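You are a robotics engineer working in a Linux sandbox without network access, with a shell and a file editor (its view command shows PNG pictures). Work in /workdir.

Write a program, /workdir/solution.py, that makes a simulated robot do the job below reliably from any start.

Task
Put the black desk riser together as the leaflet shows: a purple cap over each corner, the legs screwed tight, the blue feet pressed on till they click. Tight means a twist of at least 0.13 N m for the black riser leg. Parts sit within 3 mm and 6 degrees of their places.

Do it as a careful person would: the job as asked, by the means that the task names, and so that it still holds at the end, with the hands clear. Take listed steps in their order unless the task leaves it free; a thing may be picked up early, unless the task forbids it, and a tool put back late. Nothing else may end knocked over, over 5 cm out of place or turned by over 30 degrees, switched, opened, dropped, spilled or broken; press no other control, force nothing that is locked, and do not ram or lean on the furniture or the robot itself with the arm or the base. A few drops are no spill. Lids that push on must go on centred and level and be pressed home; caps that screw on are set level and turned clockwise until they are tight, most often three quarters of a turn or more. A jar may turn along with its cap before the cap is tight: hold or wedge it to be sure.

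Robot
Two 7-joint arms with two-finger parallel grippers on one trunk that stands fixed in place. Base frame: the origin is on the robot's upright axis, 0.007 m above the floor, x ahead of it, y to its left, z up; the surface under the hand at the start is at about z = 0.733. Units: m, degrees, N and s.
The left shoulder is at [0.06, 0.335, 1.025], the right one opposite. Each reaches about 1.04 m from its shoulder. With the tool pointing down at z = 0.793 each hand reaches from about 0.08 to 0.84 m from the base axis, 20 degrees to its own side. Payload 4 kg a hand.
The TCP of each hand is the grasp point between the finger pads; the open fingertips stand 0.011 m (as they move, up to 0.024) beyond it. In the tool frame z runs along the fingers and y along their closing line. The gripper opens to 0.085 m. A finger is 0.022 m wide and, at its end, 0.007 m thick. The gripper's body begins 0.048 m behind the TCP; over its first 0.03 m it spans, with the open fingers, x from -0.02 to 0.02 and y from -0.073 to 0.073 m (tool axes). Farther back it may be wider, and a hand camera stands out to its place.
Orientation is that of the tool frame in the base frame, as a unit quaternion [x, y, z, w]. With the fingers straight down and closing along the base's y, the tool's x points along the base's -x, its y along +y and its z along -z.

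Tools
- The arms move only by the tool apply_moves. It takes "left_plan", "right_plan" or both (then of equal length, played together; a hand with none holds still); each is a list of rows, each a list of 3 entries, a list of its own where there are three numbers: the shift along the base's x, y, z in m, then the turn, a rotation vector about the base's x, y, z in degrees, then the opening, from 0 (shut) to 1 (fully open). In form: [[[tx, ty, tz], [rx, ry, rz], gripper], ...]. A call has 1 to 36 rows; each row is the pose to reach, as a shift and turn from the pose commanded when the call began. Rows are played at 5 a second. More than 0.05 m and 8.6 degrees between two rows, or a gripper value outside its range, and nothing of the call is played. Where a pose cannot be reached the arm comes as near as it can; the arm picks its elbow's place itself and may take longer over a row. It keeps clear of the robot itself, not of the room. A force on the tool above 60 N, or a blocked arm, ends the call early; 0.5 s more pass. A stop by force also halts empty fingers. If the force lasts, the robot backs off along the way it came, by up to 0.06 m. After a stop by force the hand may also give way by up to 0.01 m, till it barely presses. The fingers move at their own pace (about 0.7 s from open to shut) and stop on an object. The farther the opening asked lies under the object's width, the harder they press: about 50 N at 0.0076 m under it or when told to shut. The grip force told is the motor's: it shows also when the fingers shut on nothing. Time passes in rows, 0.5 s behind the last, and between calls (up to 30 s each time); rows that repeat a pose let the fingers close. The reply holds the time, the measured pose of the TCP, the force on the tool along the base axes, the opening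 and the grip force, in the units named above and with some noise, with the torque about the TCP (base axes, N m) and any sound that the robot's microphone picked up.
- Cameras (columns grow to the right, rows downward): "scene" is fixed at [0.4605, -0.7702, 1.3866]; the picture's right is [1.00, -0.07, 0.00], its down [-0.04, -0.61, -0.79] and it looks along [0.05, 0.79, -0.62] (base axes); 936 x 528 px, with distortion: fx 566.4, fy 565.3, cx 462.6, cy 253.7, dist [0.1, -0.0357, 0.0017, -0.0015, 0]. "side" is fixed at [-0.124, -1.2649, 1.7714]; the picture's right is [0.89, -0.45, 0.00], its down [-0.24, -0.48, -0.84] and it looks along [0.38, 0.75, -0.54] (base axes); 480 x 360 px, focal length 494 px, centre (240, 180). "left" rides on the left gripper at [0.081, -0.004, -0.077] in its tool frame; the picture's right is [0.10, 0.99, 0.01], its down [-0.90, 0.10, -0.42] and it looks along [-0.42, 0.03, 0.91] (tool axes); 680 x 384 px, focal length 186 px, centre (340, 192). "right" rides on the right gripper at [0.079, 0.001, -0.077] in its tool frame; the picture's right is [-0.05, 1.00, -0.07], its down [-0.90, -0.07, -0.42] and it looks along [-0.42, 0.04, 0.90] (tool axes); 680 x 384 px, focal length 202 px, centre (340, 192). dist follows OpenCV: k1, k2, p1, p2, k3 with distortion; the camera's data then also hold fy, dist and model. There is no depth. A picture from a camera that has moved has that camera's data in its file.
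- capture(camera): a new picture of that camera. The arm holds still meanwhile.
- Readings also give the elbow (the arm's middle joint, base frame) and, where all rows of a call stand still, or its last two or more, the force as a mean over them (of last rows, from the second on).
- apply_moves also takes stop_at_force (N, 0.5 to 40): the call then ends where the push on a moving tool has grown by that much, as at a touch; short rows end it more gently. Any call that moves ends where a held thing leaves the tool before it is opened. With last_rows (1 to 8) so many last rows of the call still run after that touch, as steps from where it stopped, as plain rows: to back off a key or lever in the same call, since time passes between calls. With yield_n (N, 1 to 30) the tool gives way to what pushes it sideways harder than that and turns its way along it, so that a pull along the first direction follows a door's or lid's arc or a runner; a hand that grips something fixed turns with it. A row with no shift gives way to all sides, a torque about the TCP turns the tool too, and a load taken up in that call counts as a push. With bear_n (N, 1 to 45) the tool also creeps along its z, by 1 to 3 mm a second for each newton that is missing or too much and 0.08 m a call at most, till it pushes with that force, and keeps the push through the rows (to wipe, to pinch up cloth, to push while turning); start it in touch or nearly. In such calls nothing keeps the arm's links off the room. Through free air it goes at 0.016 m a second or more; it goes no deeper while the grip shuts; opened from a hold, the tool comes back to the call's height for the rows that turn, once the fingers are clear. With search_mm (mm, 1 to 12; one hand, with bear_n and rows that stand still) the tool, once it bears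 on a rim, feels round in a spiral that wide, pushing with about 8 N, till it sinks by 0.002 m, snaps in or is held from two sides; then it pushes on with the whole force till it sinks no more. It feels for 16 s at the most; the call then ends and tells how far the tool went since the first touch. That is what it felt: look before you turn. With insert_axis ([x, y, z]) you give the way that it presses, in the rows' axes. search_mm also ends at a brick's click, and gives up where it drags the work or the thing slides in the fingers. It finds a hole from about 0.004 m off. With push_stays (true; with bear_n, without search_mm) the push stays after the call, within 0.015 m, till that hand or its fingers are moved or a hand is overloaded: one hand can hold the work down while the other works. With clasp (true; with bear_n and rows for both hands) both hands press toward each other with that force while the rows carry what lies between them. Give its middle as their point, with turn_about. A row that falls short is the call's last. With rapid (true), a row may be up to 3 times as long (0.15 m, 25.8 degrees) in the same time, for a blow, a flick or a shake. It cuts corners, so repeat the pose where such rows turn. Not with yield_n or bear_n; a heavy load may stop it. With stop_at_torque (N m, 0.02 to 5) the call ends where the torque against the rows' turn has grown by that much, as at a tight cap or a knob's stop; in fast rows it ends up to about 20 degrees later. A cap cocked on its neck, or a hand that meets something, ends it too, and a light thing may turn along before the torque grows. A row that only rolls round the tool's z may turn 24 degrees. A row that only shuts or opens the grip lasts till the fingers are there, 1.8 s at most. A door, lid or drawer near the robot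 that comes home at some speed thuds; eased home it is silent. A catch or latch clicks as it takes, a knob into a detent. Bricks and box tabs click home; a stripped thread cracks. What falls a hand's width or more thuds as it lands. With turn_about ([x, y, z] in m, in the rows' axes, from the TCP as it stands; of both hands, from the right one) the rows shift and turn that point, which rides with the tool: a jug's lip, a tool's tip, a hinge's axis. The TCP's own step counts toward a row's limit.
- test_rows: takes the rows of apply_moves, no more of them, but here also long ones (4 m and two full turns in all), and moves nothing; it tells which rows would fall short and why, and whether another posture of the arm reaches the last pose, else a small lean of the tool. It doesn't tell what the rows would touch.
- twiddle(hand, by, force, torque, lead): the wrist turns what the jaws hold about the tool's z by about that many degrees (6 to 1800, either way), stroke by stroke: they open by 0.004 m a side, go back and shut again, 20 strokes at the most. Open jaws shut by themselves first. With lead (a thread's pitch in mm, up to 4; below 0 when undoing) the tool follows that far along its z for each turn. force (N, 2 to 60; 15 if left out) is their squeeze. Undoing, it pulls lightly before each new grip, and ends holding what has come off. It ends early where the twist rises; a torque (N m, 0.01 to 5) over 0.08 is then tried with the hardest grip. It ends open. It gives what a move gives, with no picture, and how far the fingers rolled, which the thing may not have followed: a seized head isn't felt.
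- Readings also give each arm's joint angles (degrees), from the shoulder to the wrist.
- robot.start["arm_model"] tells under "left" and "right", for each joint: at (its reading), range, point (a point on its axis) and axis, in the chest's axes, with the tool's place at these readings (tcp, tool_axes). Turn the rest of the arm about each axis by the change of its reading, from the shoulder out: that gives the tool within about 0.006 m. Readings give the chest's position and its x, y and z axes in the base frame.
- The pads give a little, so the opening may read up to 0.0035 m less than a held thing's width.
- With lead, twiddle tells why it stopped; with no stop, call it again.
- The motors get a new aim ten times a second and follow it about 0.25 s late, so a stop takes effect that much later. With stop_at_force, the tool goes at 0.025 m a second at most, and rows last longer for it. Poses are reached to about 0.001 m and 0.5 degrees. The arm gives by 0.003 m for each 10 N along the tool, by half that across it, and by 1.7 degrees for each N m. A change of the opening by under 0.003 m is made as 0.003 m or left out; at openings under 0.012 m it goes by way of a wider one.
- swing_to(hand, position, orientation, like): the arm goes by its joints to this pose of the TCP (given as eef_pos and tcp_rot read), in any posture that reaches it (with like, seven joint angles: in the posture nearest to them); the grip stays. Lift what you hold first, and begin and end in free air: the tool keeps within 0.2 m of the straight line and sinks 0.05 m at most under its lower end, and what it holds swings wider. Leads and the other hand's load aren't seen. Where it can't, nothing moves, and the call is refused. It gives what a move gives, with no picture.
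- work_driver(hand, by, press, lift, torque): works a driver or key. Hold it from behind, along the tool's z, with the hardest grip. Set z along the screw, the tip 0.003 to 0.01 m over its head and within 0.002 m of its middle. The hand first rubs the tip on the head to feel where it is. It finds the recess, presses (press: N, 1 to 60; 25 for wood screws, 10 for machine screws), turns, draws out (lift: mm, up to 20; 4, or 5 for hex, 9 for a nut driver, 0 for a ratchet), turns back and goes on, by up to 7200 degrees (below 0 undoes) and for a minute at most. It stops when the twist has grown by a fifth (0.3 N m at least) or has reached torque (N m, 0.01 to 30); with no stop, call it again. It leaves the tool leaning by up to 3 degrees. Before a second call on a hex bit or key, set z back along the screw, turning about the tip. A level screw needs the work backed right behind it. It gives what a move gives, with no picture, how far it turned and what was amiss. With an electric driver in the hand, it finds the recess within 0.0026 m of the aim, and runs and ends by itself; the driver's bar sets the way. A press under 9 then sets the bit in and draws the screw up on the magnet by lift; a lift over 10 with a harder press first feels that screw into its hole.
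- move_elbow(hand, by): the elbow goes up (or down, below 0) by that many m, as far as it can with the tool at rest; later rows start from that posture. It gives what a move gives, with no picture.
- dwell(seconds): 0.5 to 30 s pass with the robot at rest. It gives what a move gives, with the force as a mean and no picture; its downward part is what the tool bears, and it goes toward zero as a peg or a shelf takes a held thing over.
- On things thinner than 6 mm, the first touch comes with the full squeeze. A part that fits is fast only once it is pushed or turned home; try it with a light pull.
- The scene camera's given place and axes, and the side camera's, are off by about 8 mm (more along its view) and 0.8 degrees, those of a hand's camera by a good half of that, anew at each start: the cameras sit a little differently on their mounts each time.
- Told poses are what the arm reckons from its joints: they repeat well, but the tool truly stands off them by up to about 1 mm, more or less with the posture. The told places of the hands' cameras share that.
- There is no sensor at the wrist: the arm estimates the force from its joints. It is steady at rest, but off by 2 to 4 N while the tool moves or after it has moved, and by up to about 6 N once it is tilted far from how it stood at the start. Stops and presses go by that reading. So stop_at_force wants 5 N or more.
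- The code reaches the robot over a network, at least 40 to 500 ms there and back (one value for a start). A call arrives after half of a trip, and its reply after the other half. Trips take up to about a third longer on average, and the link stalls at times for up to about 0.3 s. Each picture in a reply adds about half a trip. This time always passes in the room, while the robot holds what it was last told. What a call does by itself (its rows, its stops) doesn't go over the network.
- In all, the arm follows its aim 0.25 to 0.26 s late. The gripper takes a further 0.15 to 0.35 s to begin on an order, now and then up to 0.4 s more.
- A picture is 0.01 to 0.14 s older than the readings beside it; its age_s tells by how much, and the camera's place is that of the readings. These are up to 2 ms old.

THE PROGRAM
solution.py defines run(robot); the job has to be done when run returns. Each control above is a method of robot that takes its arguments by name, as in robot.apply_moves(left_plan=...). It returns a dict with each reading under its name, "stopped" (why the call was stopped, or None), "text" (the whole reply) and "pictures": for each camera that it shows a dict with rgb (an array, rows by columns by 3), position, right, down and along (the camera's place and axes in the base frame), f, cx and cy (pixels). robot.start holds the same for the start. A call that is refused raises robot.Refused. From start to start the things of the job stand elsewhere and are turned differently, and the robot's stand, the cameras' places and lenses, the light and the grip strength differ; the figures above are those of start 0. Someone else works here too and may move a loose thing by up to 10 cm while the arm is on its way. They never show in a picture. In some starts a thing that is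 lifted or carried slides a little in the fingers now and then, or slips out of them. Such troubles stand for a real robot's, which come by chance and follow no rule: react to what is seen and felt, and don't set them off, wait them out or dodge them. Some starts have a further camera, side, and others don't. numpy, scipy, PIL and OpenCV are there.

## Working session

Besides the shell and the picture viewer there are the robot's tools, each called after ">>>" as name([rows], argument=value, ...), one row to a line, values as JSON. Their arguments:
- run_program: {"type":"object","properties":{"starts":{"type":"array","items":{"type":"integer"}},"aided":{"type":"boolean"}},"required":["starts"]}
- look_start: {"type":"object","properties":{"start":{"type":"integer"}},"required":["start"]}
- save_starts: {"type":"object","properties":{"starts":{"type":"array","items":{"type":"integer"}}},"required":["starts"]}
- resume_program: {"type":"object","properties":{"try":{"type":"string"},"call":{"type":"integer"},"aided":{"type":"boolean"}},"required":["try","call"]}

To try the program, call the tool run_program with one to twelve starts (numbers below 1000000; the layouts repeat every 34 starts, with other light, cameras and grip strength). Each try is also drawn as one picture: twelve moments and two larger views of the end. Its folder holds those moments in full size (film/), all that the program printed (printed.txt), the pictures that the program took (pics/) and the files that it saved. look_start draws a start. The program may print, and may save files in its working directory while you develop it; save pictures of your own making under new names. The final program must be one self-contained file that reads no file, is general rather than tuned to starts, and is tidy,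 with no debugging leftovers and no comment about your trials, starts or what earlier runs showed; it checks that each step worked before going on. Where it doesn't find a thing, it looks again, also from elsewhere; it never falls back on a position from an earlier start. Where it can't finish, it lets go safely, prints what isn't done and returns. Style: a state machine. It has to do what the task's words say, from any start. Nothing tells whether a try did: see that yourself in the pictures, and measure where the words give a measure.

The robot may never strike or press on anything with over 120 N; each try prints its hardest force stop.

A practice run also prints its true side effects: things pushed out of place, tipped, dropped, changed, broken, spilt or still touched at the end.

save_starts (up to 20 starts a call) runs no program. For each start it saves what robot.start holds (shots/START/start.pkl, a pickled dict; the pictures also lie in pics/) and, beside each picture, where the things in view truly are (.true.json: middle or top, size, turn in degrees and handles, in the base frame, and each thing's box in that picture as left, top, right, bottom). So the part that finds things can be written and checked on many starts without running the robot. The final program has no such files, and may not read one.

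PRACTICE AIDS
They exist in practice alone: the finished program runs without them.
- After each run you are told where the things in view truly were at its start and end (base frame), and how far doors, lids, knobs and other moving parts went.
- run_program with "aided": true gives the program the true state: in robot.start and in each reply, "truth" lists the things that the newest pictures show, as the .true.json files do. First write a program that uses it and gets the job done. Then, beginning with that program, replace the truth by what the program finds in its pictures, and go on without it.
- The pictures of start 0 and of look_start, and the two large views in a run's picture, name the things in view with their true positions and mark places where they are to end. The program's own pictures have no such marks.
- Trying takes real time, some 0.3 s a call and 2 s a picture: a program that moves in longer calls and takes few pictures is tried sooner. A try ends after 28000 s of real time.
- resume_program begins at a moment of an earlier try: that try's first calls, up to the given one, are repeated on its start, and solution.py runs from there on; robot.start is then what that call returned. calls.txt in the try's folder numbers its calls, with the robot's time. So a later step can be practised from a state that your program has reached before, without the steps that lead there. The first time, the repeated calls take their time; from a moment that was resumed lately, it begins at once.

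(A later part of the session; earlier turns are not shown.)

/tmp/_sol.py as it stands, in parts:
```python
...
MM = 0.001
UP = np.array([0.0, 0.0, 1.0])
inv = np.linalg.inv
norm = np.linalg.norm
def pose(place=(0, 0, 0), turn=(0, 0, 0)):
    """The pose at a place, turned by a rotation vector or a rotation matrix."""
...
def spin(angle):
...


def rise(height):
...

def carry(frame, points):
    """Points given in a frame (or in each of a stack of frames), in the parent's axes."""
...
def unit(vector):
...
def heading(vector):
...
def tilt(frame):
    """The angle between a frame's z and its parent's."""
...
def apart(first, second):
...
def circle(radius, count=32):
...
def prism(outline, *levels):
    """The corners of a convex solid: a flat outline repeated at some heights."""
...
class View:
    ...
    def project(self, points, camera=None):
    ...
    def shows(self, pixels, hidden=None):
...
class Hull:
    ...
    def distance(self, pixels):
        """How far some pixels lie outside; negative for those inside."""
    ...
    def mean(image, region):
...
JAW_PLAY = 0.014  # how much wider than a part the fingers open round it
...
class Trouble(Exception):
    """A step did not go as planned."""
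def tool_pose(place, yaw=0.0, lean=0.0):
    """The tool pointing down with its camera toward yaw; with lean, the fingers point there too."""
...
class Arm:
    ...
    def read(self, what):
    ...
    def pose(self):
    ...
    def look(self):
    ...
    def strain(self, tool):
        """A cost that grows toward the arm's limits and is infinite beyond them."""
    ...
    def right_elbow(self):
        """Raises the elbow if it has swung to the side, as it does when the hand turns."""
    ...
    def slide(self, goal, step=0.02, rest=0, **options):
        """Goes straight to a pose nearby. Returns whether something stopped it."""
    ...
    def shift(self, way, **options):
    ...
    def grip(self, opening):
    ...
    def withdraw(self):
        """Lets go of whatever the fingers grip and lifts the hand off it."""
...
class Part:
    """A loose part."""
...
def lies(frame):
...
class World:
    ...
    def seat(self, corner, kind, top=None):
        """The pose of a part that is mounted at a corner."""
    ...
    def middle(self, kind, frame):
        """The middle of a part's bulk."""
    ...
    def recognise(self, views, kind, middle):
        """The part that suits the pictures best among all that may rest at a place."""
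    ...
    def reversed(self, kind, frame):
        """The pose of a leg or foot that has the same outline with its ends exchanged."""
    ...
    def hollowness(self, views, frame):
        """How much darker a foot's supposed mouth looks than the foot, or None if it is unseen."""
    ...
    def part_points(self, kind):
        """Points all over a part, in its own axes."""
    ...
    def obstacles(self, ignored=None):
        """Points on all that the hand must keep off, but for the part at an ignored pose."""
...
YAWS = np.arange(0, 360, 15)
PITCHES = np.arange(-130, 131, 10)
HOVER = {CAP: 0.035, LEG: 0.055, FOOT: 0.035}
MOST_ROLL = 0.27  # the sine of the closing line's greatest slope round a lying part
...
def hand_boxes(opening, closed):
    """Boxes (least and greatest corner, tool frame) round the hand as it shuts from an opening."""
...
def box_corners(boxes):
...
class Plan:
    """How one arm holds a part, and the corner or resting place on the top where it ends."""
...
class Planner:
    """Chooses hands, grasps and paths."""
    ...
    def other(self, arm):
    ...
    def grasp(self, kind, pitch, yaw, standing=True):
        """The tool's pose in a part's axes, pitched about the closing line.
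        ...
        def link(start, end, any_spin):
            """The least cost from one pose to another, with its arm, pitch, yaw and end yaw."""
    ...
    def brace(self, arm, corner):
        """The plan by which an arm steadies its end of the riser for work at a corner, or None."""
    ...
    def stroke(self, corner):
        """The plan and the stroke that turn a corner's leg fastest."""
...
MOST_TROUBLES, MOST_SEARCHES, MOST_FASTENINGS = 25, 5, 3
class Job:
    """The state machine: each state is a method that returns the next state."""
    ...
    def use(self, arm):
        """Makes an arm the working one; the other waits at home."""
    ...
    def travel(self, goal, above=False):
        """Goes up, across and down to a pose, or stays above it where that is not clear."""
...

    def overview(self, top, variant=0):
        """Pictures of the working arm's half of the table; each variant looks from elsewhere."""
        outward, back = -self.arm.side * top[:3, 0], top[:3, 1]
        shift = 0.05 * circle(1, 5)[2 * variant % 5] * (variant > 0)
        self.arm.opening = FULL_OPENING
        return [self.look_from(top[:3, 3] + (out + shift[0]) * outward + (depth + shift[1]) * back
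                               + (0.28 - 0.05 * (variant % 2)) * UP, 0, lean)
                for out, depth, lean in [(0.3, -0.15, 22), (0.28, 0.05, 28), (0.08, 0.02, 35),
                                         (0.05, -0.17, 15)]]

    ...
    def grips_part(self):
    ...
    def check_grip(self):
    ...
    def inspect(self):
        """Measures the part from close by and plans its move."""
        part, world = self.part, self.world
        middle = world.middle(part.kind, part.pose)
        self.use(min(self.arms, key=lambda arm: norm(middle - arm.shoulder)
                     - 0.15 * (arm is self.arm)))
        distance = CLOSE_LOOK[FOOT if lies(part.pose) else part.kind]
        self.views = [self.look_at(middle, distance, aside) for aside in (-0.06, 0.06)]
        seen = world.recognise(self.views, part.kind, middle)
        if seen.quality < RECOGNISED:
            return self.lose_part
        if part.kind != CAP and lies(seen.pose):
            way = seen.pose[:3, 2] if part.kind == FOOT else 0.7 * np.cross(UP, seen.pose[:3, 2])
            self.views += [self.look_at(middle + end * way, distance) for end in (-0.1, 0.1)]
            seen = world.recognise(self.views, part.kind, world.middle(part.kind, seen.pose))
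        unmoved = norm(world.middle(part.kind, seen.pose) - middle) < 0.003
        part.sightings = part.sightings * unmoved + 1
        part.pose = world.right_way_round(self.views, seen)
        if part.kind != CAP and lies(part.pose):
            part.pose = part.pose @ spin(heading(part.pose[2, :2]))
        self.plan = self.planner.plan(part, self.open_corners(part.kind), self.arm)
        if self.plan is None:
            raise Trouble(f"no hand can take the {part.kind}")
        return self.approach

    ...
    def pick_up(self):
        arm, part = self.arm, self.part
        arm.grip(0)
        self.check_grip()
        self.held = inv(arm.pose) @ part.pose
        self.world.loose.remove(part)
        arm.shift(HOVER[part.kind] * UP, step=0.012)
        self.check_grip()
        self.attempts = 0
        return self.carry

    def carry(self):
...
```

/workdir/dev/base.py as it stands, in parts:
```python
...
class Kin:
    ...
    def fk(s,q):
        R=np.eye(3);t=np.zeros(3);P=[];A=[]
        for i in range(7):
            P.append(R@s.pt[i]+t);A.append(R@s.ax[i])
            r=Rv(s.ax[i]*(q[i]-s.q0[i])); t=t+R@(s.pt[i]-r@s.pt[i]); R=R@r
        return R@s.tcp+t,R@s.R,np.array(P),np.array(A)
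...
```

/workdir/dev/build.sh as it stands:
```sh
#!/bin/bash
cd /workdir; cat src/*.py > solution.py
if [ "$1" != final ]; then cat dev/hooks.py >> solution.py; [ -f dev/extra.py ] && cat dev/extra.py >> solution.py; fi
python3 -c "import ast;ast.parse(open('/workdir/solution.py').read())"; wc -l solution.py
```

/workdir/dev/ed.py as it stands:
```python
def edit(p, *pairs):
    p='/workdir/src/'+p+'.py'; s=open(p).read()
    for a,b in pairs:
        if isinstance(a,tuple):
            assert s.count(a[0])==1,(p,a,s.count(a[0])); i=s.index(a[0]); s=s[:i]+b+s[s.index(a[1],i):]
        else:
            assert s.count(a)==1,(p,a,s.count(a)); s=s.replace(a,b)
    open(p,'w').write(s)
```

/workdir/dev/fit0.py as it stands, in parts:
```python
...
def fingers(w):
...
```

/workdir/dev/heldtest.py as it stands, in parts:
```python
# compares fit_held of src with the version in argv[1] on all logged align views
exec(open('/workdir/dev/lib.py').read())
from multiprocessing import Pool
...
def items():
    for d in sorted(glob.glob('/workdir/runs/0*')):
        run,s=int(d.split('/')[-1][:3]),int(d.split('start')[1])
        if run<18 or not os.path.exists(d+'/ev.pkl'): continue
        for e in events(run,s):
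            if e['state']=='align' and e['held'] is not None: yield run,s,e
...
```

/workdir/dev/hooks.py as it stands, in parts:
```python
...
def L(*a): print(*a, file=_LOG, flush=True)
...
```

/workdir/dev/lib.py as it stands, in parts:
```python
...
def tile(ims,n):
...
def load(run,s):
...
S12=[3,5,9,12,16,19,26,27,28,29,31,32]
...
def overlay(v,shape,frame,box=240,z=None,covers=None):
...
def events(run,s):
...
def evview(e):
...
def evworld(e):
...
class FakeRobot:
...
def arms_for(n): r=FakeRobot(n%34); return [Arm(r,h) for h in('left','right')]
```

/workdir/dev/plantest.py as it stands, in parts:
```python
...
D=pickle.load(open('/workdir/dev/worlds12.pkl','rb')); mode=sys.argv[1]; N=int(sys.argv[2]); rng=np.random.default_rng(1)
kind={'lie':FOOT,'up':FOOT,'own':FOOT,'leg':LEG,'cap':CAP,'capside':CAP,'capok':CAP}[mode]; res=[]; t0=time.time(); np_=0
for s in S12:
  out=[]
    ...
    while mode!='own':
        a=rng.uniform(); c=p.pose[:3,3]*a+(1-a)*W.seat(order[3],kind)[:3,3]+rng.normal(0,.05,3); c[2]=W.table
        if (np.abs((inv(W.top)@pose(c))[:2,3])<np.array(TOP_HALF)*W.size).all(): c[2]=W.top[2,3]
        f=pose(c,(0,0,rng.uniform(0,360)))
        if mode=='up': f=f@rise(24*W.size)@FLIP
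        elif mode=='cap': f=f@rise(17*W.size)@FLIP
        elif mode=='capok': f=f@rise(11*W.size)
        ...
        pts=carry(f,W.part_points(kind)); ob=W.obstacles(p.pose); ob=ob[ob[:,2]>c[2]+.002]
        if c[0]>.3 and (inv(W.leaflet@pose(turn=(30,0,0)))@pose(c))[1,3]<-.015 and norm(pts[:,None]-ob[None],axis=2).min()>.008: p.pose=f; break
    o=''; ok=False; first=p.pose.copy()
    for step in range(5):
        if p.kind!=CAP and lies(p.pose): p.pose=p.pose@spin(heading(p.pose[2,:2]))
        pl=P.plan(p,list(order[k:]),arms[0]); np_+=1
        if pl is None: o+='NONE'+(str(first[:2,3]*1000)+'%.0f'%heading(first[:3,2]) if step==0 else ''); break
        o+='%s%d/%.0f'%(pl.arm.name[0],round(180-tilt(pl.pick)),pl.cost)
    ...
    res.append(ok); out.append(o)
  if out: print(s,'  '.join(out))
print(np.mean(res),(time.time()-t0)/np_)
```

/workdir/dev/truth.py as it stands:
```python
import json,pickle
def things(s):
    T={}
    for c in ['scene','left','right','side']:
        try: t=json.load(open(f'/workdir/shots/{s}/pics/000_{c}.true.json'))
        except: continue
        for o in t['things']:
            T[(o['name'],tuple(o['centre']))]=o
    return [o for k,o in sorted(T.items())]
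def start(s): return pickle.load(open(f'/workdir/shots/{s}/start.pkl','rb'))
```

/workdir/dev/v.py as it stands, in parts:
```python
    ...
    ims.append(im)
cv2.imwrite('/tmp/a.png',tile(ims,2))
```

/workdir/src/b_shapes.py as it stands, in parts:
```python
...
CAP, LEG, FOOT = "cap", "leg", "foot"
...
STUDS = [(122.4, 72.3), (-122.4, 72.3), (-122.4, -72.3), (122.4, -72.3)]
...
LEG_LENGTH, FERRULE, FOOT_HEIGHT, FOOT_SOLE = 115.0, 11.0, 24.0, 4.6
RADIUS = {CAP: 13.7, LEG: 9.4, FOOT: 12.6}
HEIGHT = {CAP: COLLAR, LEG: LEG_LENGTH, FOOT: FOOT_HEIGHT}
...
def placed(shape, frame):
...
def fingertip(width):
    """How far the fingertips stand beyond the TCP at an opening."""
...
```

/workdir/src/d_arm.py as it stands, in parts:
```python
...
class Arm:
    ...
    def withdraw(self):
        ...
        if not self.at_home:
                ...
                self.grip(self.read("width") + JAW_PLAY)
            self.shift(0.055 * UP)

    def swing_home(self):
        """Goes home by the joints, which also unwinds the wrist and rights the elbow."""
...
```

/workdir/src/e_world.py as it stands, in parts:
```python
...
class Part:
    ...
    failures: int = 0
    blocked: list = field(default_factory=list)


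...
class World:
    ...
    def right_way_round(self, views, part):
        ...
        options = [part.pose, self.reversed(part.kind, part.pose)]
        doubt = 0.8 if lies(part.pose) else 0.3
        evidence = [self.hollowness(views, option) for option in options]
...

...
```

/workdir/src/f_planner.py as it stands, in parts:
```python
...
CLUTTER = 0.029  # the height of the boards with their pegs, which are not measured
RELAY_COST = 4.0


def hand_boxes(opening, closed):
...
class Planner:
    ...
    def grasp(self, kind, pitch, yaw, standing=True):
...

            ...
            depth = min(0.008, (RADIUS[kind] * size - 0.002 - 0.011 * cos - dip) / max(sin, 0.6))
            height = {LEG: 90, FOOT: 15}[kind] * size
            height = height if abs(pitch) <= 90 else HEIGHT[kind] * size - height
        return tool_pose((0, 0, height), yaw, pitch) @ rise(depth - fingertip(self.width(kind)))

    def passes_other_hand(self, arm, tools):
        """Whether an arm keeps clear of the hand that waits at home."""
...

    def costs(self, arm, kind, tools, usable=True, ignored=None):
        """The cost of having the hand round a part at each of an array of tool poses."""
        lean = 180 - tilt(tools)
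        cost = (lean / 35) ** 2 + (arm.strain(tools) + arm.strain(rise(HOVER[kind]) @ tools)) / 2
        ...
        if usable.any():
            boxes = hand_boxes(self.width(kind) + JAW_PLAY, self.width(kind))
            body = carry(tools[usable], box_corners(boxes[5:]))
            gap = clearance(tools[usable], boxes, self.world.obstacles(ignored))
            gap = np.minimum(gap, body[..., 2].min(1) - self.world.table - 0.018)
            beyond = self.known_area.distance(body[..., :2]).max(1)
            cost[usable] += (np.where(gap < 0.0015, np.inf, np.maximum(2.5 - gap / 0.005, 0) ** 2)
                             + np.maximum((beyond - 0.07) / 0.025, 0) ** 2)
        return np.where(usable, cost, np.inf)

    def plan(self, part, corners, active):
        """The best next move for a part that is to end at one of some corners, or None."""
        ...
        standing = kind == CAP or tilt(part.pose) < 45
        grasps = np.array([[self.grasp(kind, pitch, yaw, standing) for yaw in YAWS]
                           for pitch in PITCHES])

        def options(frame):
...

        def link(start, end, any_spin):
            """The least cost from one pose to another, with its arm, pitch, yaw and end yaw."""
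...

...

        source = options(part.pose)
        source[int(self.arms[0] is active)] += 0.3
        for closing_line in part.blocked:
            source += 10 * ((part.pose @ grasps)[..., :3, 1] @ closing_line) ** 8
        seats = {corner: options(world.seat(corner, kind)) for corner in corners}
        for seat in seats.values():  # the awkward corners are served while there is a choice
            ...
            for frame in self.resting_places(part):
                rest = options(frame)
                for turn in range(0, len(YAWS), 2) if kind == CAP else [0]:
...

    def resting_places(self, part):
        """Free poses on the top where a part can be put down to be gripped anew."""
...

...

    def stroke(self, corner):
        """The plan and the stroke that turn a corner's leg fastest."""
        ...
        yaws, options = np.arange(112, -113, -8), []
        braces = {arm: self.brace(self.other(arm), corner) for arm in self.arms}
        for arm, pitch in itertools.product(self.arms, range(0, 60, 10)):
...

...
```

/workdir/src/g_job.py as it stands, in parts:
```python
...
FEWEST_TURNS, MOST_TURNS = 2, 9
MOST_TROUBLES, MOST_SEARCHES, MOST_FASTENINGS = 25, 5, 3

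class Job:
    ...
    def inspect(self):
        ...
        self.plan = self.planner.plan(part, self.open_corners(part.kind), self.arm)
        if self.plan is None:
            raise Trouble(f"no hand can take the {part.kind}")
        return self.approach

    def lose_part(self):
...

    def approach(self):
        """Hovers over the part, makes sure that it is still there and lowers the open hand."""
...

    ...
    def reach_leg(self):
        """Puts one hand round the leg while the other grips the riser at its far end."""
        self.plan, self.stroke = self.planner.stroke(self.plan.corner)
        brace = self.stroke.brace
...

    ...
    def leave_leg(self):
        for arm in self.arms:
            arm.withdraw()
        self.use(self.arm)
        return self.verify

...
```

```bash
cd /workdir && python3 dev/plantest.py lie 8 | tail -13; python3 - <<'E'
exec(open('dev/ed.py').read())
edit('f_planner',
("""            height = {LEG: 90, FOOT: 15}[kind] * size
""","""            slant = max(0, 0.011 / max(sin, 0.5) - depth / max(cos, 0.01))
            height = {LEG: 90, FOOT: 14}[kind] * size - slant / 2
"""),
("    def passes_other_hand(",'''    def end_grasp(self, side, yaw):
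        """The tool's pose in a lying foot's axes, with the pads on its mouth and its sole."""
        width = self.width(FOOT)
        depth = (width / 2 - 0.006) * np.cos(np.radians(yaw)) ** 2 - 0.001
        return (tool_pose((0, 0, FOOT_HEIGHT / 2 * self.world.size), yaw, 90) @ spin(90 * side)
                @ rise(depth - fingertip(width)))

    def straying(self, tools):
        """A cost for a hand that sticks out of the area in which things have been seen."""
        body = carry(tools, box_corners(hand_boxes(0.04, 0.04)[5:]))
        return np.maximum((self.known_area.distance(body[..., :2]).max(1) - 0.07) / 0.025, 0) ** 2

    def passes_other_hand('''),
("""            beyond = self.known_area.distance(body[..., :2]).max(1)
""",""),
("+ np.maximum((beyond - 0.07) / 0.025, 0) ** 2)","+ self.straying(tools[usable]))"),
("""        grasps = np.array([[self.grasp(kind, pitch, yaw, standing) for yaw in YAWS]
                           for pitch in PITCHES])
""","""        sides = (-1, 1) if kind == FOOT and not standing else ()
        grasps = np.array([[self.grasp(kind, pitch, yaw, standing) for yaw in YAWS]
                           for pitch in PITCHES]
                          + [[self.end_grasp(side, yaw) for yaw in YAWS] for side in sides])
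"""))
E
python3 dev/plantest.py lie 8 | tail -13; python3 dev/plantest.py own 4
```

```text
3 l60/11  r60/10  r90/18>l40/8  r60/14  l60/10  r60/12  r100/24>l40/8  r50/13
5 l100/21>r60/9  r90/20>r30/9  l110/26>r40/9  l60/9  l50/6  r90/20>l30/8  r40/6  l100/22>r60/9
9 l90/22>r30/9  l60/11  r50/12  l100/26>l30/8  r90/20>l30/8  r30/8  l60/13  r40/11
12 l90/21>l30/7  l40/4  l60/6  r40/5  l90/18>l30/7  l60/7  l60/10  l40/9
16 r90/19>r30/8  r60/10  l90/20>r30/8  l100/26>l30/9  l90/21>r30/8  l50/8  r90/18>r30/8  r60/7
19 l60/13  l60/9  r60/7  r50/8  l90/20>l30/9  l110/25>l30/9  l50/7  l40/6
26 l90/17>l40/6  r50/11  l120/19>r40/6  l80/22>l40/6  r110/22>l40/6  r60/9  l60/11  r60/6
27 l50/8  l60/10  l60/6  l100/21>l40/7  l60/13  r60/9  l60/10  l90/19>l40/7
28 l90/23>r30/7  l90/19>r30/7  l60/11  l120/23>r30/7  l80/21>r40/7  r60/6  l30/8  l90/20>l40/7
29 l120/23>r30/7  r90/20>r30/7  r90/17>r30/7  l50/10  l60/6  l120/24>r30/7  NONE[ 862. -101.]-84  r80/24>r30/7
31 l90/19>r30/8  r50/7  l50/6  l60/10  r60/7  r60/8  l90/19>l40/8  r110/28>l60/9
32 l40/8  r90/21>l40/7  r60/10  r60/7  r40/9  r60/11  r90/19>r30/8  l60/10
0.9895833333333334 1.1273422206149382
3 r60/8  r60/7  r90/15>r50/6  l60/8  l60/6  r60/7  r90/15>r50/6  r50/10
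5 r90/16>l50/5  r90/15>l50/5  l110/24>r60/6  l60/6  l50/3  r90/16>l50/5  l60/3  r90/18>l50/5
9 l90/16>r50/5  l60/7  r60/8  l90/17>r50/5  r90/15>r50/5  r60/7  l60/9  l90/16>r50/5
12 l90/15>r50/5  l50/2  l60/3  l60/3  l90/14>r50/5  l60/4  l60/6  l50/5
16 l90/15>l50/6  r60/6  r90/16>l50/5  r90/17>r50/6  l90/15>l50/5  l50/5  r60/13  r60/4
19 l60/8  l60/5  r50/3  r50/6  l90/14>l50/5  l90/17>l50/5  l60/3  l60/3
26 l90/14>r50/5  r40/10  l90/15>r50/5  l90/16>r50/5  r90/15>r50/5  r60/6  l60/8  r60/4
27 l40/6  l60/7  l60/4  l90/17>r50/5  l60/9  r60/6  l60/8  l90/16>r50/5
28 l90/16>l50/5  l90/15>l50/5  l60/7  l90/15>l50/5  l80/20>r60/6  r60/4  l50/5  l90/16>l50/5
29 r120/21>l60/5  l90/15>l50/4  r60/6  r90/19>l50/4  l60/3  l120/23>r60/5  NONE[ 862. -101.]-84  l90/17>l50/4
31 l90/15>r50/5  r50/3  l50/3  l60/7  r60/4  r60/4  l90/16>r50/5  l90/17>r50/5
32 l60/6  r60/9  r60/10  r60/4  l60/7  r40/8  r90/14>l50/5  l60/7
0.9895833333333334 1.1938488518750225
16 l90/16>l50/6  l90/16>l50/5  l90/16>l50/6  l90/16>l50/6
28 r110/17>l60/5  r110/17>l60/5  r110/17>l60/5  r110/17>l60/5
31 l90/15>r50/6  l90/15>r50/5  l90/15>r50/5  l90/15>r50/5
32 r100/18>l50/5  r100/18>l50/5  r100/18>l50/5  r100/18>l50/5
1.0 1.2207027599215508
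```

```bash
cd /workdir && python3 - <<'E'
exec(open('dev/ed.py').read())
edit('f_planner',("        source[int(self.arms[0] is active)] += 0.3\n","        source[int(self.arms[0] is active)] += 0.3\n        source[:, len(PITCHES):] += 3\n"))
s=open('dev/plantest.py').read()
s=s.replace("c[2]=W.table\n","c[2]=W.table\n        if os.environ.get('NEAR'): c[:2]=W.seat(order[3],kind)[:2,3]+rng.uniform(.026,.075)*circle(1,36)[rng.integers(36)]\n",1)
s=s.replace(".min()>.008:",".min()>(.002 if os.environ.get('NEAR') else .008):")
s=s.replace("'own':FOOT,","'own':FOOT,'stand':FOOT,").replace("        elif mode=='cap':","        elif mode=='stand': pass\n        elif mode=='cap':")
s=s.replace("for s in S12:","if os.environ.get('NOEND'): Planner.end_grasp=lambda *a: pose()\nfor s in S12:")
s=s.replace("if out: print(s,'  '.join(out))","if out: print(s,'  '.join(o for o in out if 'NONE' in o or not os.environ.get('Q')))")
open('dev/plantest.py','w').write(s)
E
(NEAR=1 Q=1 NOEND=1 python3 dev/plantest.py lie 8 | tail -1) & NEAR=1 Q=1 python3 dev/plantest.py lie 8; wait; (NEAR=1 Q=1 python3 dev/plantest.py stand 8 | tail -1 )& NEAR=1 Q=1 python3 dev/plantest.py leg 8; wait
```

```text
0.6770833333333334 0.6363965470021166
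3 NONE[522.  89.]91  NONE[440.  62.]90  NONE[579.  71.]51  NONE[667.  57.]-177
5 
9 NONE[ 457. -125.]-146  NONE[712.  12.]44
12 NONE[708.  43.]-15  NONE[620. 302.]-8  NONE[721. 329.]-136
16 
19 NONE[732. 154.]-47  NONE[684. 132.]-0  NONE[671.  68.]-117
26 NONE[573. -68.]-47  NONE[662. 178.]97  NONE[737. 195.]-179  NONE[751. 254.]-20
27 NONE[621. -16.]115  NONE[539. 310.]79
28 NONE[746. -32.]34  NONE[706. -44.]110
29 NONE[779. 133.]-174  NONE[615. 111.]154
31 
32 NONE[ 732. -283.]118
0.7604166666666666 0.7564682730921992
0.90625 0.2953856786092122
3 NONE[ 508. -229.]167  NONE[694.   3.]-157  NONE[516.  67.]-16
5 
9 
12 NONE[531. 234.]-44
16 NONE[643. 224.]113
19 
26 NONE[805. 218.]-92
27 NONE[593. 122.]-46  NONE[569. 355.]-141
28 NONE[745.  49.]-64
29 NONE[758. 129.]-44  NONE[ 786. -106.]-53
31 NONE[618.  96.]-34
32 NONE[794. -40.]-137
0.8645833333333334 0.46638521507604797
```

```bash
cd /workdir && python3 - <<'E'
exec(open('dev/ed.py').read())
edit('g_job',
("    def overview(self, top, variant=0):",'''    def look_aslant(self, place, way):
        """A picture of a place with the camera off to one side and no finger in between."""
        arm, like = self.arm, self.views[0]
        attitudes = np.array(list(itertools.product(range(-90, 91, 30), range(-20, 51, 10))))
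        tools = np.array([tool_pose(place, heading(place - arm.shoulder) + yaw, lean)
                          for yaw, lean in attitudes])
        tools[:, :3, 3] += way + 0.16 * UP - tools[:, :3, :3] @ arm.mount.told[:3, 3]
        hidden = [np.mean(~like.shows(like.project(place + prism(circle(0.02), 0), camera)))
                  for camera in tools @ arm.mount.told]
        costs = (np.minimum(arm.strain(tools), 9) + self.planner.straying(tools)
                 + 12 * np.array(hidden) + norm((attitudes - (0, 10)) / (70, 35), axis=1) ** 2)
        self.travel(tools[costs.argmin()], above=True)
        return arm.look()

    def overview(self, top, variant=0):'''),
(("            way = seen.pose[:3, 2] if part.kind == FOOT","            seen = world.recognise(self.views, part.kind, world.middle"),
'''            way = seen.pose[:3, 2] if part.kind == FOOT else 0.6 * np.cross(UP, seen.pose[:3, 2])
            place = world.middle(part.kind, seen.pose)
            self.views += [self.look_aslant(place, end * way) for end in (-0.12, 0.12)]
'''),
("seen = world.recognise(self.views, part.kind, world.middle(part.kind, seen.pose))","seen = world.recognise(self.views, part.kind, place)"),
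("""        arm.grip(0)
        self.check_grip()
        self.held = inv""","""        arm.grip(0)
        if not self.grips_part():
            part.blocked.append(arm.pose[:3, 1])
            raise Trouble(f"the fingers miss the {part.kind}")
        self.held = inv"""))
E
cat > /tmp/h3.py <<'E'
exec(open('/workdir/dev/lib.py').read())
ims=[]
for d in sorted(glob.glob('/workdir/runs/0*')):
    run,s=int(d.split('/')[-1][:3]),int(d.split('start')[1])
    if run<17 or not os.path.exists(d+'/ev.pkl'): continue
    for k,g in itertools.groupby(events(run,s),key=lambda e:e['state']):
        g=list(g)
        if k=='inspect' and g[0]['part'][0]==FOOT and len(g)==4 and not (s==1051 and g[0]['call']>760):
            W=evworld(g[0]); V=[evview(e) for e in g]; p=W.recognise(V,FOOT,W.middle(FOOT,g[0]['part'][1]))
            if not lies(p.pose): continue
            o=[]
            for f in (p.pose,W.reversed(FOOT,p.pose)):
                c=[unit(f[:3,3]-v.camera[:3,3])@f[:3,2] for v in V]; v=V[np.argmax(c)]; h=W.hollowness([v],f)
                o.append('%.2f %s'%(max(c),h and round(float(h),2))); im=overlay(v,[[prism(circle(13,4),0,24)*W.size]],f,box=130,covers=placed(W.shapes[FOOT],f)); cv2.putText(im,o[-1],(2,12),0,.45,(0,255,255)); ims.append(im)
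            print(run,s,g[0]['call'],o)
cv2.imwrite('/tmp/a.png',tile(ims,8))
E
python3 /tmp/h3.py
```

```text
17 32 607 ['0.22 None', '0.42 0.73']
17 32 634 ['0.44 0.65', '0.37 1.17']
22 28 839 ['0.31 1.26', '0.37 0.56']
22 28 866 ['0.44 None', '0.38 1.31']
23 1051 578 ['0.56 0.88', '0.24 None']
23 1051 705 ['0.45 0.69', '0.47 1.19']
23 1051 755 ['0.45 0.74', '0.50 None']
```

View /tmp/a.png

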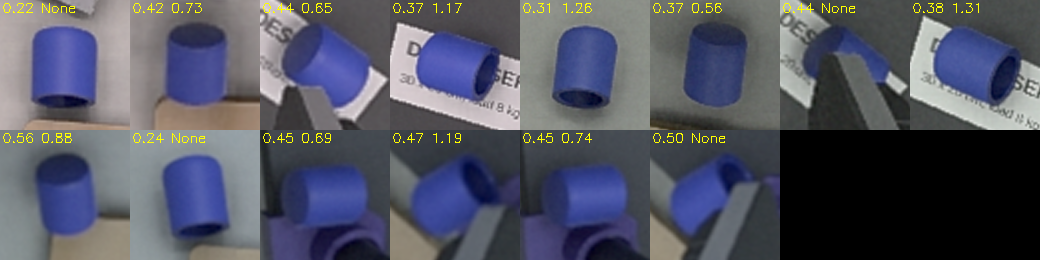

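```bash
cd /workdir && sed -i 's/doubt = 0.8 if lies/doubt = 1.0 if lies/' src/e_world.py && python3 - <<'E'
import pickle,numpy as np,glob
np.set_printoptions(precision=2,suppress=True)
for r in pickle.load(open('/workdir/runs/023_start1035/trace.pkl','rb')):
    if r['call'] in (219,220,224,228,260,264,272,278,283,284): print(r['call'],r['name'],r['left_elbow'],r['right_elbow'],r['left_joint angles'],r['right_joint angles'])
E
grep -l "meet the other" runs/02[23]*/dev.txt; grep -c "out of reach" runs/023*/dev.txt | tr '\n' ' '; grep -h "out of reach" runs/023*/dev.txt | sed 's/[0-9.]\+/N/g' | sort | uniq -c | sort -rn | cut -c1-220 | head -5
```

```text
219 apply_moves [0.243, 0.086, 1.3151] [0.3618, -0.288, 1.315] [54.2, 46.3, 2.0, 96.6, 31.3, 31.0, 93.1] [8.9, 46.3, 5.5, 72.4, -4.7, 61.4, 4.0]
220 apply_moves [0.243, 0.0871, 1.3151] [0.3618, -0.288, 1.315] [54.2, 46.3, 2.0, 96.6, 31.3, 31.0, 93.1] [8.9, 46.3, 5.5, 72.4, -4.7, 61.4, 4.0]
224 apply_moves [0.243, 0.0859, 1.315] [0.3629, -0.1379, 1.2448] [54.2, 46.3, 2.0, 96.6, 31.3, 31.0, 93.1] [33.8, 57.7, 60.4, 74.1, -49.5, 74.8, -79.2]
228 apply_moves [0.243, 0.087, 1.3149] [0.397, -0.4491, 1.2481] [54.1, 46.3, 2.0, 96.6, 31.3, 31.0, 93.1] [-18.2, 58.7, -55.7, 70.4, 47.3, 74.0, 82.2]
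260 apply_moves [0.242, 0.0859, 1.3158] [0.363, -0.1319, 1.239] [54.2, 46.3, 2.0, 96.6, 31.4, 31.0, 93.0] [34.5, 58.6, 61.6, 74.4, -50.7, 75.1, -79.0]
264 apply_moves [0.243, 0.086, 1.3149] [0.3662, -0.1371, 1.239] [54.2, 46.3, 2.0, 96.6, 31.4, 31.0, 93.0] [33.6, 58.7, 60.2, 74.7, -50.4, 74.1, -78.5]
272 apply_moves [0.2421, 0.0859, 1.315] [0.364, -0.135, 1.241] [54.2, 46.3, 2.0, 96.6, 31.4, 31.0, 93.0] [34.0, 58.4, 60.5, 74.7, -50.0, 74.2, -79.2]
278 apply_moves [0.2162, 0.1472, 1.3701] [0.3511, -0.1432, 1.265] [50.9, 34.9, -2.8, 91.8, 26.1, 46.3, 102.0] [34.2, 54.4, 62.1, 71.0, -46.2, 79.6, -81.9]
283 move_elbow [0.216, 0.146, 1.3699] [0.3301, -0.2659, 1.3409] [51.0, 34.9, -2.8, 91.8, 26.1, 46.3, 102.0] [14.4, 41.0, 15.7, 64.6, -9.2, 75.1, -105.7]
284 apply_moves [0.216, 0.146, 1.3699] [0.1469, -0.322, 1.4361] [51.0, 35.0, -2.8, 91.7, 26.1, 46.3, 102.0] [9.0, 11.8, 8.3, 83.3, -1.2, 84.7, -58.5]
runs/023_start1035/dev.txt
runs/023_start1023/dev.txt:0 runs/023_start1025/dev.txt:0 runs/023_start1030/dev.txt:0 runs/023_start1031/dev.txt:0 runs/023_start1034/dev.txt:0 runs/023_start1035/dev.txt:2 runs/023_start1037/dev.txt:0 runs/023_start1038/dev.txt:0 runs/023_start1046/dev.txt:0 runs/023_start1047/dev.txt:0 runs/023_start1051/dev.txt:0       2       ! apply_moves ['left hand out of reach, approached as far as the arm can: row N (row N: the arm would meet the other arm; short by N m and N degrees)']
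```

```bash
cd /workdir && python3 - <<'E'
exec(open('dev/ed.py').read())
edit('d_arm',("            self.shift(0.055 * UP)\n","            self.shift(0.055 * UP)\n            self.right_elbow()\n"))
edit('g_job',("""                arm.withdraw()
            arm.right_elbow()
""","""                arm.withdraw()
"""),
("self.planner.stroke(self.plan.corner)","self.planner.stroke(self.plan.corner, self.fastenings < 3)"),
("MOST_FASTENINGS = 25, 5, 3","MOST_FASTENINGS = 25, 5, 4"),
("""        if self.plan is None:
            raise Trouble(f"no hand can take the {part.kind}")
        return self.approach
""","""        return self.shove if self.plan is None or len(part.blocked) > 2 else self.approach
"""),
("    def approach(self):",'''    def shove(self):
        """Pushes a part that cannot be gripped into the open, with the shut fingers."""
        part = self.part
        if len(part.shoves) == MOST_SHOVES:
            raise Trouble(f"no hand can take the {part.kind}")
        arm, start, way = self.planner.shove(part)
        part.shoves.append(way)
        part.blocked = []
        self.use(arm)
        arm.opening = 0
        self.travel(rise(HOVER[part.kind]) @ start)
        if arm.slide(start, step=0.005, stop_at_force=6):
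            arm.shift(0.003 * UP)
        if apart(arm.pose, start) < 0.011:
            arm.shift((SHOVE_GAP + SHOVE) * way, step=0.005, stop_at_force=6)
            moved = max(0, (arm.pose - start)[:3, 3] @ way - SHOVE_GAP)
            part.pose = pose(moved * way) @ part.pose
            arm.shift(-SHOVE_GAP * way)
        arm.shift(HOVER[part.kind] * UP)
        return self.inspect

    def approach(self):'''),
("MOST_TROUBLES, MOST_SEARCHES, MOST_FASTENINGS = 25, 5, 4","MOST_TROUBLES, MOST_SEARCHES, MOST_FASTENINGS, MOST_SHOVES = 25, 5, 4, 6"))
edit('e_world',("    blocked: list = field(default_factory=list)\n","    blocked: list = field(default_factory=list)  # the closing lines of grips that failed\n    shoves: list = field(default_factory=list)  # the ways in which it has been pushed\n"))
edit('f_planner',
("RELAY_COST = 4.0\n","RELAY_COST = 4.0\nSHOVE, SHOVE_GAP = 0.04, 0.008  # how far a part is pushed, and from how far off\n"),
(("    def costs(self, arm, kind, tools","        lean = 180"),'''    def costs(self, arm, kind, tools, usable=True, ignored=None, shut=False):
        """The cost of having the hand round a part, or shut, at each of an array of tool poses."""
'''),
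("            boxes = hand_boxes(self.width(kind) + JAW_PLAY, self.width(kind))\n","            width = self.width(kind)\n            boxes = hand_boxes(0, 0) if shut else hand_boxes(width + JAW_PLAY, width)\n"),
(("    def plan(self, part, corners, active):","        def link(start"),'''    def grasps(self, part):
        """All tool poses round a part, in its axes, by pitch and yaw."""
        standing = part.kind == CAP or tilt(part.pose) < 45
        sides = (-1, 1) if part.kind == FOOT and not standing else ()
        return np.array([[self.grasp(part.kind, pitch, yaw, standing) for yaw in YAWS]
                         for pitch in PITCHES]
                        + [[self.end_grasp(side, yaw) for yaw in YAWS] for side in sides])

    def options(self, part, grasps, frame, most_roll=0.1):
        """Costs by arm, pitch and yaw of holding a part at a pose."""
        tools, usable, extra = frame @ grasps, True, 0
        if part.kind == CAP:
            usable, extra = np.abs(PITCHES)[:, None] <= 30, (PITCHES[:, None] / 30) ** 2
        elif lies(frame):
            roll = np.abs(tools[..., 2, 1])
            usable, extra = roll < most_roll, 8 * roll
        return np.array([self.costs(arm, part.kind, tools, usable, part.pose) + extra
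                         for arm in self.arms])

    def plan(self, part, corners, active):
        """The best next move for a part that is to end at one of some corners, or None."""
        kind, world, grasps = part.kind, self.world, self.grasps(part)

'''),
("source = options(part.pose)","source = self.options(part, grasps, part.pose, MOST_ROLL)"),
("{corner: options(world.seat(corner, kind)) for","{corner: self.options(part, grasps, world.seat(corner, kind)) for"),
("rest = options(frame)","rest = self.options(part, grasps, frame)"),
("    def resting_places(self, part):",'''    def shove(self, part):
        """The arm, the first tool pose and the way of a push that makes a part easier to grip."""
        world, kind, grasps = self.world, part.kind, self.grasps(part)
        middle = world.middle(kind, part.pose)
        body = carry(part.pose, world.part_points(kind)) - middle
        others = world.obstacles(part.pose) - middle
        others = others[(others[:, 2] > body[:, 2].min() + 0.005) & (norm(others, axis=1) < 0.15)]
        heights = body[:, 2].min() + np.ptp(body[:, 2]) * np.array([0.3, 0.75])
        attitudes = np.array([tool_pose((height + 0.011 * np.sin(np.radians(lean))) * UP, yaw, lean)
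                              @ spin(roll) @ rise(-fingertip(0)) for height, yaw, lean, roll in
                              itertools.product(heights, YAWS, (0, 20, 40, 55), (0, 90, 180, 270))])
        options = []
        for way in prism(circle(1, 16), 0):
            rooms = [norm(body[:, None] + share * SHOVE * way - others, axis=2).min(initial=1)
                     for share in np.linspace(0, 1, 5)]
            if min(rooms) < min(rooms[0] - MM, 0.005):
                continue
            gain = min(self.options(part, grasps, pose(SHOVE * way) @ part.pose).min(), 15)
            gain += way @ unit(middle - world.top[:3, 3]) + sum(4 * (way @ old) ** 8
                                                                for old in part.shoves)
            rear = (body[np.abs(body @ np.cross(UP, way)) < 0.014] @ way).min()
            starts = pose(middle + (rear - 0.011 - SHOVE_GAP) * way) @ attitudes
            for arm in self.arms:
                costs = self.costs(arm, kind, starts, shut=True) + 100 * attitudes[:, 2, 3]
                for share in (0.5, 1):
                    tools = pose(share * (SHOVE_GAP + SHOVE) * way) @ starts
                    costs += self.costs(arm, kind, tools, np.isfinite(costs), part.pose, shut=True)
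                options.append((gain + costs.min() / 3, arm, starts[costs.argmin()], way))
        cost, *push = min(options, key=lambda option: option[0], default=[np.inf])
        if np.isinf(cost):
            raise Trouble(f"no hand can get at the {kind}")
        return push

    def resting_places(self, part):'''),
("    def stroke(self, corner):","    def stroke(self, corner, braced):"),
("braces = {arm: self.brace(self.other(arm), corner) for arm in self.arms}","braces = {arm: self.brace(self.other(arm), corner) if braced else None for arm in self.arms}"))
s=open('dev/plantest.py').read()
s=s.replace("        if pl is None: o+=","""        if pl is None and len(p.shoves)<3:
            try:
                t1=time.time(); a,st,way=P.shove(p); p.shoves.append(way); p.pose=pose(SHOVE*way)@p.pose; o+='S%s%d(%.0fs)>'%(a.name[0],round(180-tilt(st)),time.time()-t1); continue
            except Trouble: pass
        if pl is None: o+=""").replace("range(5):","range(7):").replace("if 'NONE' in o or","if 'NONE' in o or 'S' in o or")
open('dev/plantest.py','w').write(s)
E
(NEAR=1 Q=1 python3 dev/plantest.py leg 8 >/tmp/o1 )& NEAR=1 Q=1 python3 dev/plantest.py lie 8; wait; cat /tmp/o1; NEAR=1 Q=1 python3 dev/plantest.py stand 8
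```

```text
3 Sl20(1s)>l50/3  Sr40(1s)>l90/18>r50/6  Sl20(6s)>l50/3  Sl40(4s)>l90/18>r50/6
5 
9 Sl20(6s)>l60/6  Sr40(3s)>Sr20(7s)>Sr20(6s)>NONE
12 Sr40(4s)>l90/19>r50/5  Sl20(7s)>l90/17>r50/5  Sl20(4s)>l90/16>r50/5
16 
19 Sl20(3s)>l110/20>l50/5  Sl0(5s)>l90/19>l50/5  Sr20(8s)>l50/3
26 Sl20(4s)>r60/6  Sl20(4s)>l100/20>r60/6  Sl20(4s)>l60/8  Sl20(2s)>l90/17>r50/5
27 Sr40(8s)>l100/17>r50/5  Sl20(3s)>l60/4
28 Sl40(3s)>Sr55(5s)>Sl40(2s)>l90/22>l50/5  Sr20(3s)>l50/7
29 Sl40(2s)>r40/6  Sl20(6s)>r60/4
31 
32 Sr40(3s)>r50/7
0.9895833333333334 1.4190497949633296
3 Sr20(5s)>l60/7  Sl20(1s)>l50/7  Sl0(12s)>l100/22>r50/7
5 
9 
12 Sr20(5s)>r60/7
16 Sl0(5s)>l50/4
19 
26 Sl20(1s)>l100/24>r50/6
27 Sl20(1s)>l90/18>l40/6  NONE[569. 355.]-141
28 Sl20(1s)>l130/19>r40/6
29 Sr40(2s)>l110/17>r40/5  Sr40(1s)>l130/24>r40/5
31 Sl20(5s)>Sl20(3s)>Sr20(2s)>NONE
32 Sr20(1s)>r60/4
0.9791666666666666 0.7459320805289529
3 Sl40(4s)>l20/0
5 
9 Sl40(4s)>r20/4
12 Sl55(1s)>NONE
16 
19 
26 Sr40(2s)>r30/1
27 Sr40(10s)>r10/-0
28 
29 Sr55(2s)>r20/1  Sr40(1s)>r30/3
31 Sr40(5s)>l10/-0
32 Sl40(3s)>r30/2
0.9895833333333334 0.6125095390138172
```

```bash
cd /workdir && cp dev/extra0.py dev/extra.py && cat >> dev/extra.py <<'E'

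# ---- practice only: lay parts down beside a corner and push them against it
_rng = np.random.default_rng(); _A = {}
_plan0, _shove0 = Planner.plan, Planner.shove
def _plan1(P, part, corners, active):
    W, kind = P.world, part.kind; key = (kind, len(corners))
    if key not in ((LEG, 2), (FOOT, 4), (FOOT, 3)): return _plan0(P, part, corners, active)
    if key not in _A and tilt(part.pose) < 45:
        G = P.grasps(Part(kind, pose(turn=(0, 90, 0)))); src = P.options(part, G, part.pose)
        for n in range(40):
            c = int(_rng.integers(4)); xy = np.array(STUDS[c]) - np.sign(STUDS[c]) * (82 if kind == FOOT else 100) * circle(1, 72)[_rng.integers(0, 19)]
            f = W.top @ pose(np.r_[xy, 0] * W.size) @ spin(_rng.uniform(0, 360)) @ pose((0, 0, RADIUS[kind] * W.size), (0, -90, 0)) @ rise(-HEIGHT[kind] / 2 * W.size)
            ob = W.obstacles(part.pose); ob = ob[ob[:, 2] > W.top[2, 3] + .002]
            if norm(carry(f, W.part_points(kind))[:, None] - ob, axis=2).min() < .02: continue
            tot = src[..., :, None] + P.options(part, G, f)[..., None, :]
            if tot.min() < 9:
                a, p, y, ey = np.unravel_index(tot.argmin(), tot.shape); _A[key] = [c, 'laid']; L('   DEV lay', key, c)
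                return Plan(0, P.arms[a], G[p, y], inv(W.top) @ f @ spin(YAWS[ey] - YAWS[y]), None)
    elif key in _A and _A[key][1] == 'laid':
        _A[key][1] = 'push'; _A['now'] = key; return None
    r = _plan0(P, part, corners, active)
    if r is not None and key in _A and _A[key][1] == 'pushed' and key == (FOOT, 3) and lies(part.pose):
        _A[key][1] = 'end'; g0 = P.grasps; G = g0(part); o0 = P.options
        def o1(part, grasps, frame, *a):
            o = o0(part, grasps, frame, *a)
            if a: o[:, :len(PITCHES)] += 30
            return o
        P.options = o1; r = _plan0(P, part, corners, active); del P.options
    if r is not None and abs(r.pick[2, 1]) > .9: L('   END GRIP')
    return r
def _shove1(P, part):
    global SHOVE
    key = _A.pop('now', None); SHOVE = 0.04
    if key:
        _A[key][1] = 'pushed'; W = P.world; seat = W.seat(_A[key][0], CAP); m = W.middle(part.kind, part.pose)
        ways = prism(circle(1, 16), 0); way = ways[np.argmax(ways @ (seat[:3, 3] - m))]
        ob = W.obstacles(part.pose); ob = ob[ob[:, 2] > W.top[2, 3] + .002]; pts = carry(part.pose, W.part_points(part.kind))
        SHOVE = next((d for d in np.arange(.01, .07, .002) if norm(pts[:, None] + d * way - ob, axis=2).min() < .0075), .04)
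        P.options = lambda part, g, f: np.array(40 * (1 - unit((f - part.pose)[:3, 3]) @ way) - 30)
        try: r = _shove0(P, part)
        finally: del P.options
    else: r = _shove0(P, part)
    L('   DEV shove' if key else '   SHOVE', r[0].name, 'lean %.0f' % (180 - tilt(r[1])), 'way %.0f' % heading(r[2]), 'by %.0f' % (SHOVE * 1000)); return r
Planner.plan, Planner.shove = _plan1, _shove1
_sh = Job.shove
def shove(j):
    dev = 'now' in _A; r = _sh(j); L('    shoved to', j.part.pose[:3, 3] * 1000)
    if dev: j.part.shoves = []
    return r
Job.shove = shove
E
cp dev/extra.py dev/extra_shove.py; dev/build.sh; cat > /tmp/t1.py <<'E'
exec(open('/workdir/dev/lib.py').read())
os.chdir('/tmp'); exec(open('/workdir/dev/hooks.py').read()+open('/workdir/dev/extra.py').read()); L=print
for call,kind in ((520,FOOT),(320,LEG)):
    E=events(23,1051); e=[e for e in E if e['state']=='inspect' and e['part'][0]==kind and sum(kind in m for m in e['world']['mounted'])==(2 if kind==LEG else 0)][0]; W=evworld(e); arms=arms_for(31); P=Planner(W,arms)
    p=[p for p in W.loose if p.kind==kind and not lies(p.pose)][0]; cs=[c for c in range(4) if kind not in W.mounted[c]]
    for i in range(6):
        pl=P.plan(p,cs,arms[0])
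        if pl is None: a,s,w=P.shove(p); p.pose=pose(SHOVE*w)@p.pose
        elif pl.corner is None: p.pose=W.top@pl.place; p.pose=p.pose@spin(heading(p.pose[2,:2]))
        else: break
# look_aslant dry run
J=Job(FakeRobot(31)); J.world=W; J.planner=P; J.views=[evview([e for e in E if e['call']==578][0])]; J.arm.look=lambda:None
def tr(t,above): print('aslant yaw %.0f lean %.0f'%(heading(t[:3,0]),180-tilt(t)),t[:3,3]*1000,J.views[0].project(pl0[None],t@J.arm.mount.told),J.arm.strain(t))
J.travel=tr
for pl0 in (np.array([.607,.546,.745]),np.array([.4,.2,.745]),np.array([.8,.4,.745])):
    for w in prism(circle(.12,4),0): J.look_aslant(pl0,w)
E
python3 /tmp/t1.py
```

```text
1977 solution.py
   DEV lay ('foot', 4) 3
   DEV shove left lean 40 way -158 by 44
   SHOVE right lean 20 way 90 by 40
    plan 19.4 left corner None pitch 100 pick [535.  -14.2  41.  101.1] place [583.9  -6.   59.5  27.7]
    plan 5.4 right corner 0 pitch 50 pick [511.6 -86.4  26.5  57.7] place [641.8  53.6  72.  115.4]
   DEV lay ('leg', 2) 0
   DEV shove left lean 0 way -67 by 42
    plan 7.1 right corner 1 pitch 50 pick [542.  -68.   37.9  61.6] place [678.5  56.5  60.4  98.8]
aslant yaw 51 lean 0 [679.7 486.4 827.6] [[236.1 192.7]] 0.0
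aslant yaw 81 lean 20 [600.6 621.4 806.2] [[357.5 306.9]] 8.010197826300757e-05
aslant yaw 81 lean 10 [478.1 485.1 815.6] [[483.3 117.6]] 0.0004424067024879741
aslant yaw 21 lean 10 [549.8 403.3 815.6] [[187.4  81.6]] 0.006778338087186567
aslant yaw -52 lean 0 [472.5 259.5 827.6] [[436.3 190.8]] 0.0
aslant yaw 8 lean 10 [312.6 306.9 842. ] [[492.4  88.5]] 0.0
aslant yaw 68 lean 10 [257.6 142.7 815.6] [[480.8  81.2]] 0.46094097842669174
aslant yaw -22 lean 0 [329.1 107.8 827.6] [[207.  160.7]] 0.0
aslant yaw 5 lean 20 [875.2 395.6 806.2] [[325.5 308.3]] 0.5286094303947276
aslant yaw 35 lean 0 [738.  475.9 827.6] [[441.7 185.6]] 0.13089682873940936
aslant yaw -25 lean 20 [639.  418.6 806.2] [[272.   37.8]] 0.0056184228864703915
aslant yaw 5 lean 10 [738.8 274.1 815.6] [[186.3 127.7]] 0.0
```

```bash
cd /workdir && python3 - <<'E'
exec(open('dev/ed.py').read())
edit('g_job',
(("    def look_aslant(self, place, way):","    def overview("),'''    def look_aslant(self, place, way):
        """A picture of a place with the camera off to one side and no finger in between."""
        arm, like = self.arm, self.views[0]
        choices = np.array(list(itertools.product(range(-90, 91, 30), range(-20, 51, 10),
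                                                  (0.08, 0.13))))
        tools = np.array([tool_pose(place + offset * way + 0.16 * UP,
                                    heading(place - arm.shoulder) + yaw, lean)
                          @ pose(-arm.mount.told[:3, 3]) for yaw, lean, offset in choices])
        hidden = [np.mean(~like.shows(like.project(place + prism(circle(0.02), 0), camera)))
                  for camera in tools @ arm.mount.told]
        costs = (np.minimum(arm.strain(tools), 9) + self.planner.straying(tools)
                 + 12 * np.array(hidden)
                 + norm((choices - (0, 10, 0.13)) / (70, 35, 0.035), axis=1) ** 2)
        self.travel(tools[costs.argmin()], above=True)
        return arm.look()

'''),
("[self.look_aslant(place, end * way) for end in (-0.12, 0.12)]","[self.look_aslant(place, way), self.look_aslant(place, -way)]"))
E
python3 /tmp/t1.py | grep aslant; dev/build.sh
```

```text
aslant yaw 21 lean 10 [565.4 523.3 815.6] [[329.7 159.1]] 0.0
aslant yaw 21 lean 10 [549.8 538.9 815.6] [[353.9 148.3]] 0.0
aslant yaw 21 lean 10 [534.2 523.3 815.6] [[343.3 122.5]] 6.507415388375147e-05
aslant yaw 21 lean 10 [549.8 507.7 815.6] [[318.4 134.1]] 0.0
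aslant yaw -22 lean 0 [344.7 227.8 827.6] [[343.4 123.8]] 0.02363476899137723
aslant yaw -22 lean 0 [329.1 243.4 827.6] [[355.1  95.6]] 0.10613255810414393
aslant yaw 8 lean 0 [309.2 188.6 827.6] [[339.   80.8]] 0.06299511545361478
aslant yaw -22 lean 0 [329.1 212.2 827.6] [[317.6 112.1]] 0.04005687729885961
aslant yaw 5 lean 10 [754.4 394.1 815.6] [[334.8 160.3]] 0.0
aslant yaw 5 lean 10 [738.8 409.7 815.6] [[355.2 143. ]] 0.0
aslant yaw 5 lean 10 [723.2 394.1 815.6] [[337.9 121.2]] 0.0
aslant yaw 5 lean 10 [738.8 378.5 815.6] [[317.3 139.5]] 0.0
1979 solution.py
```

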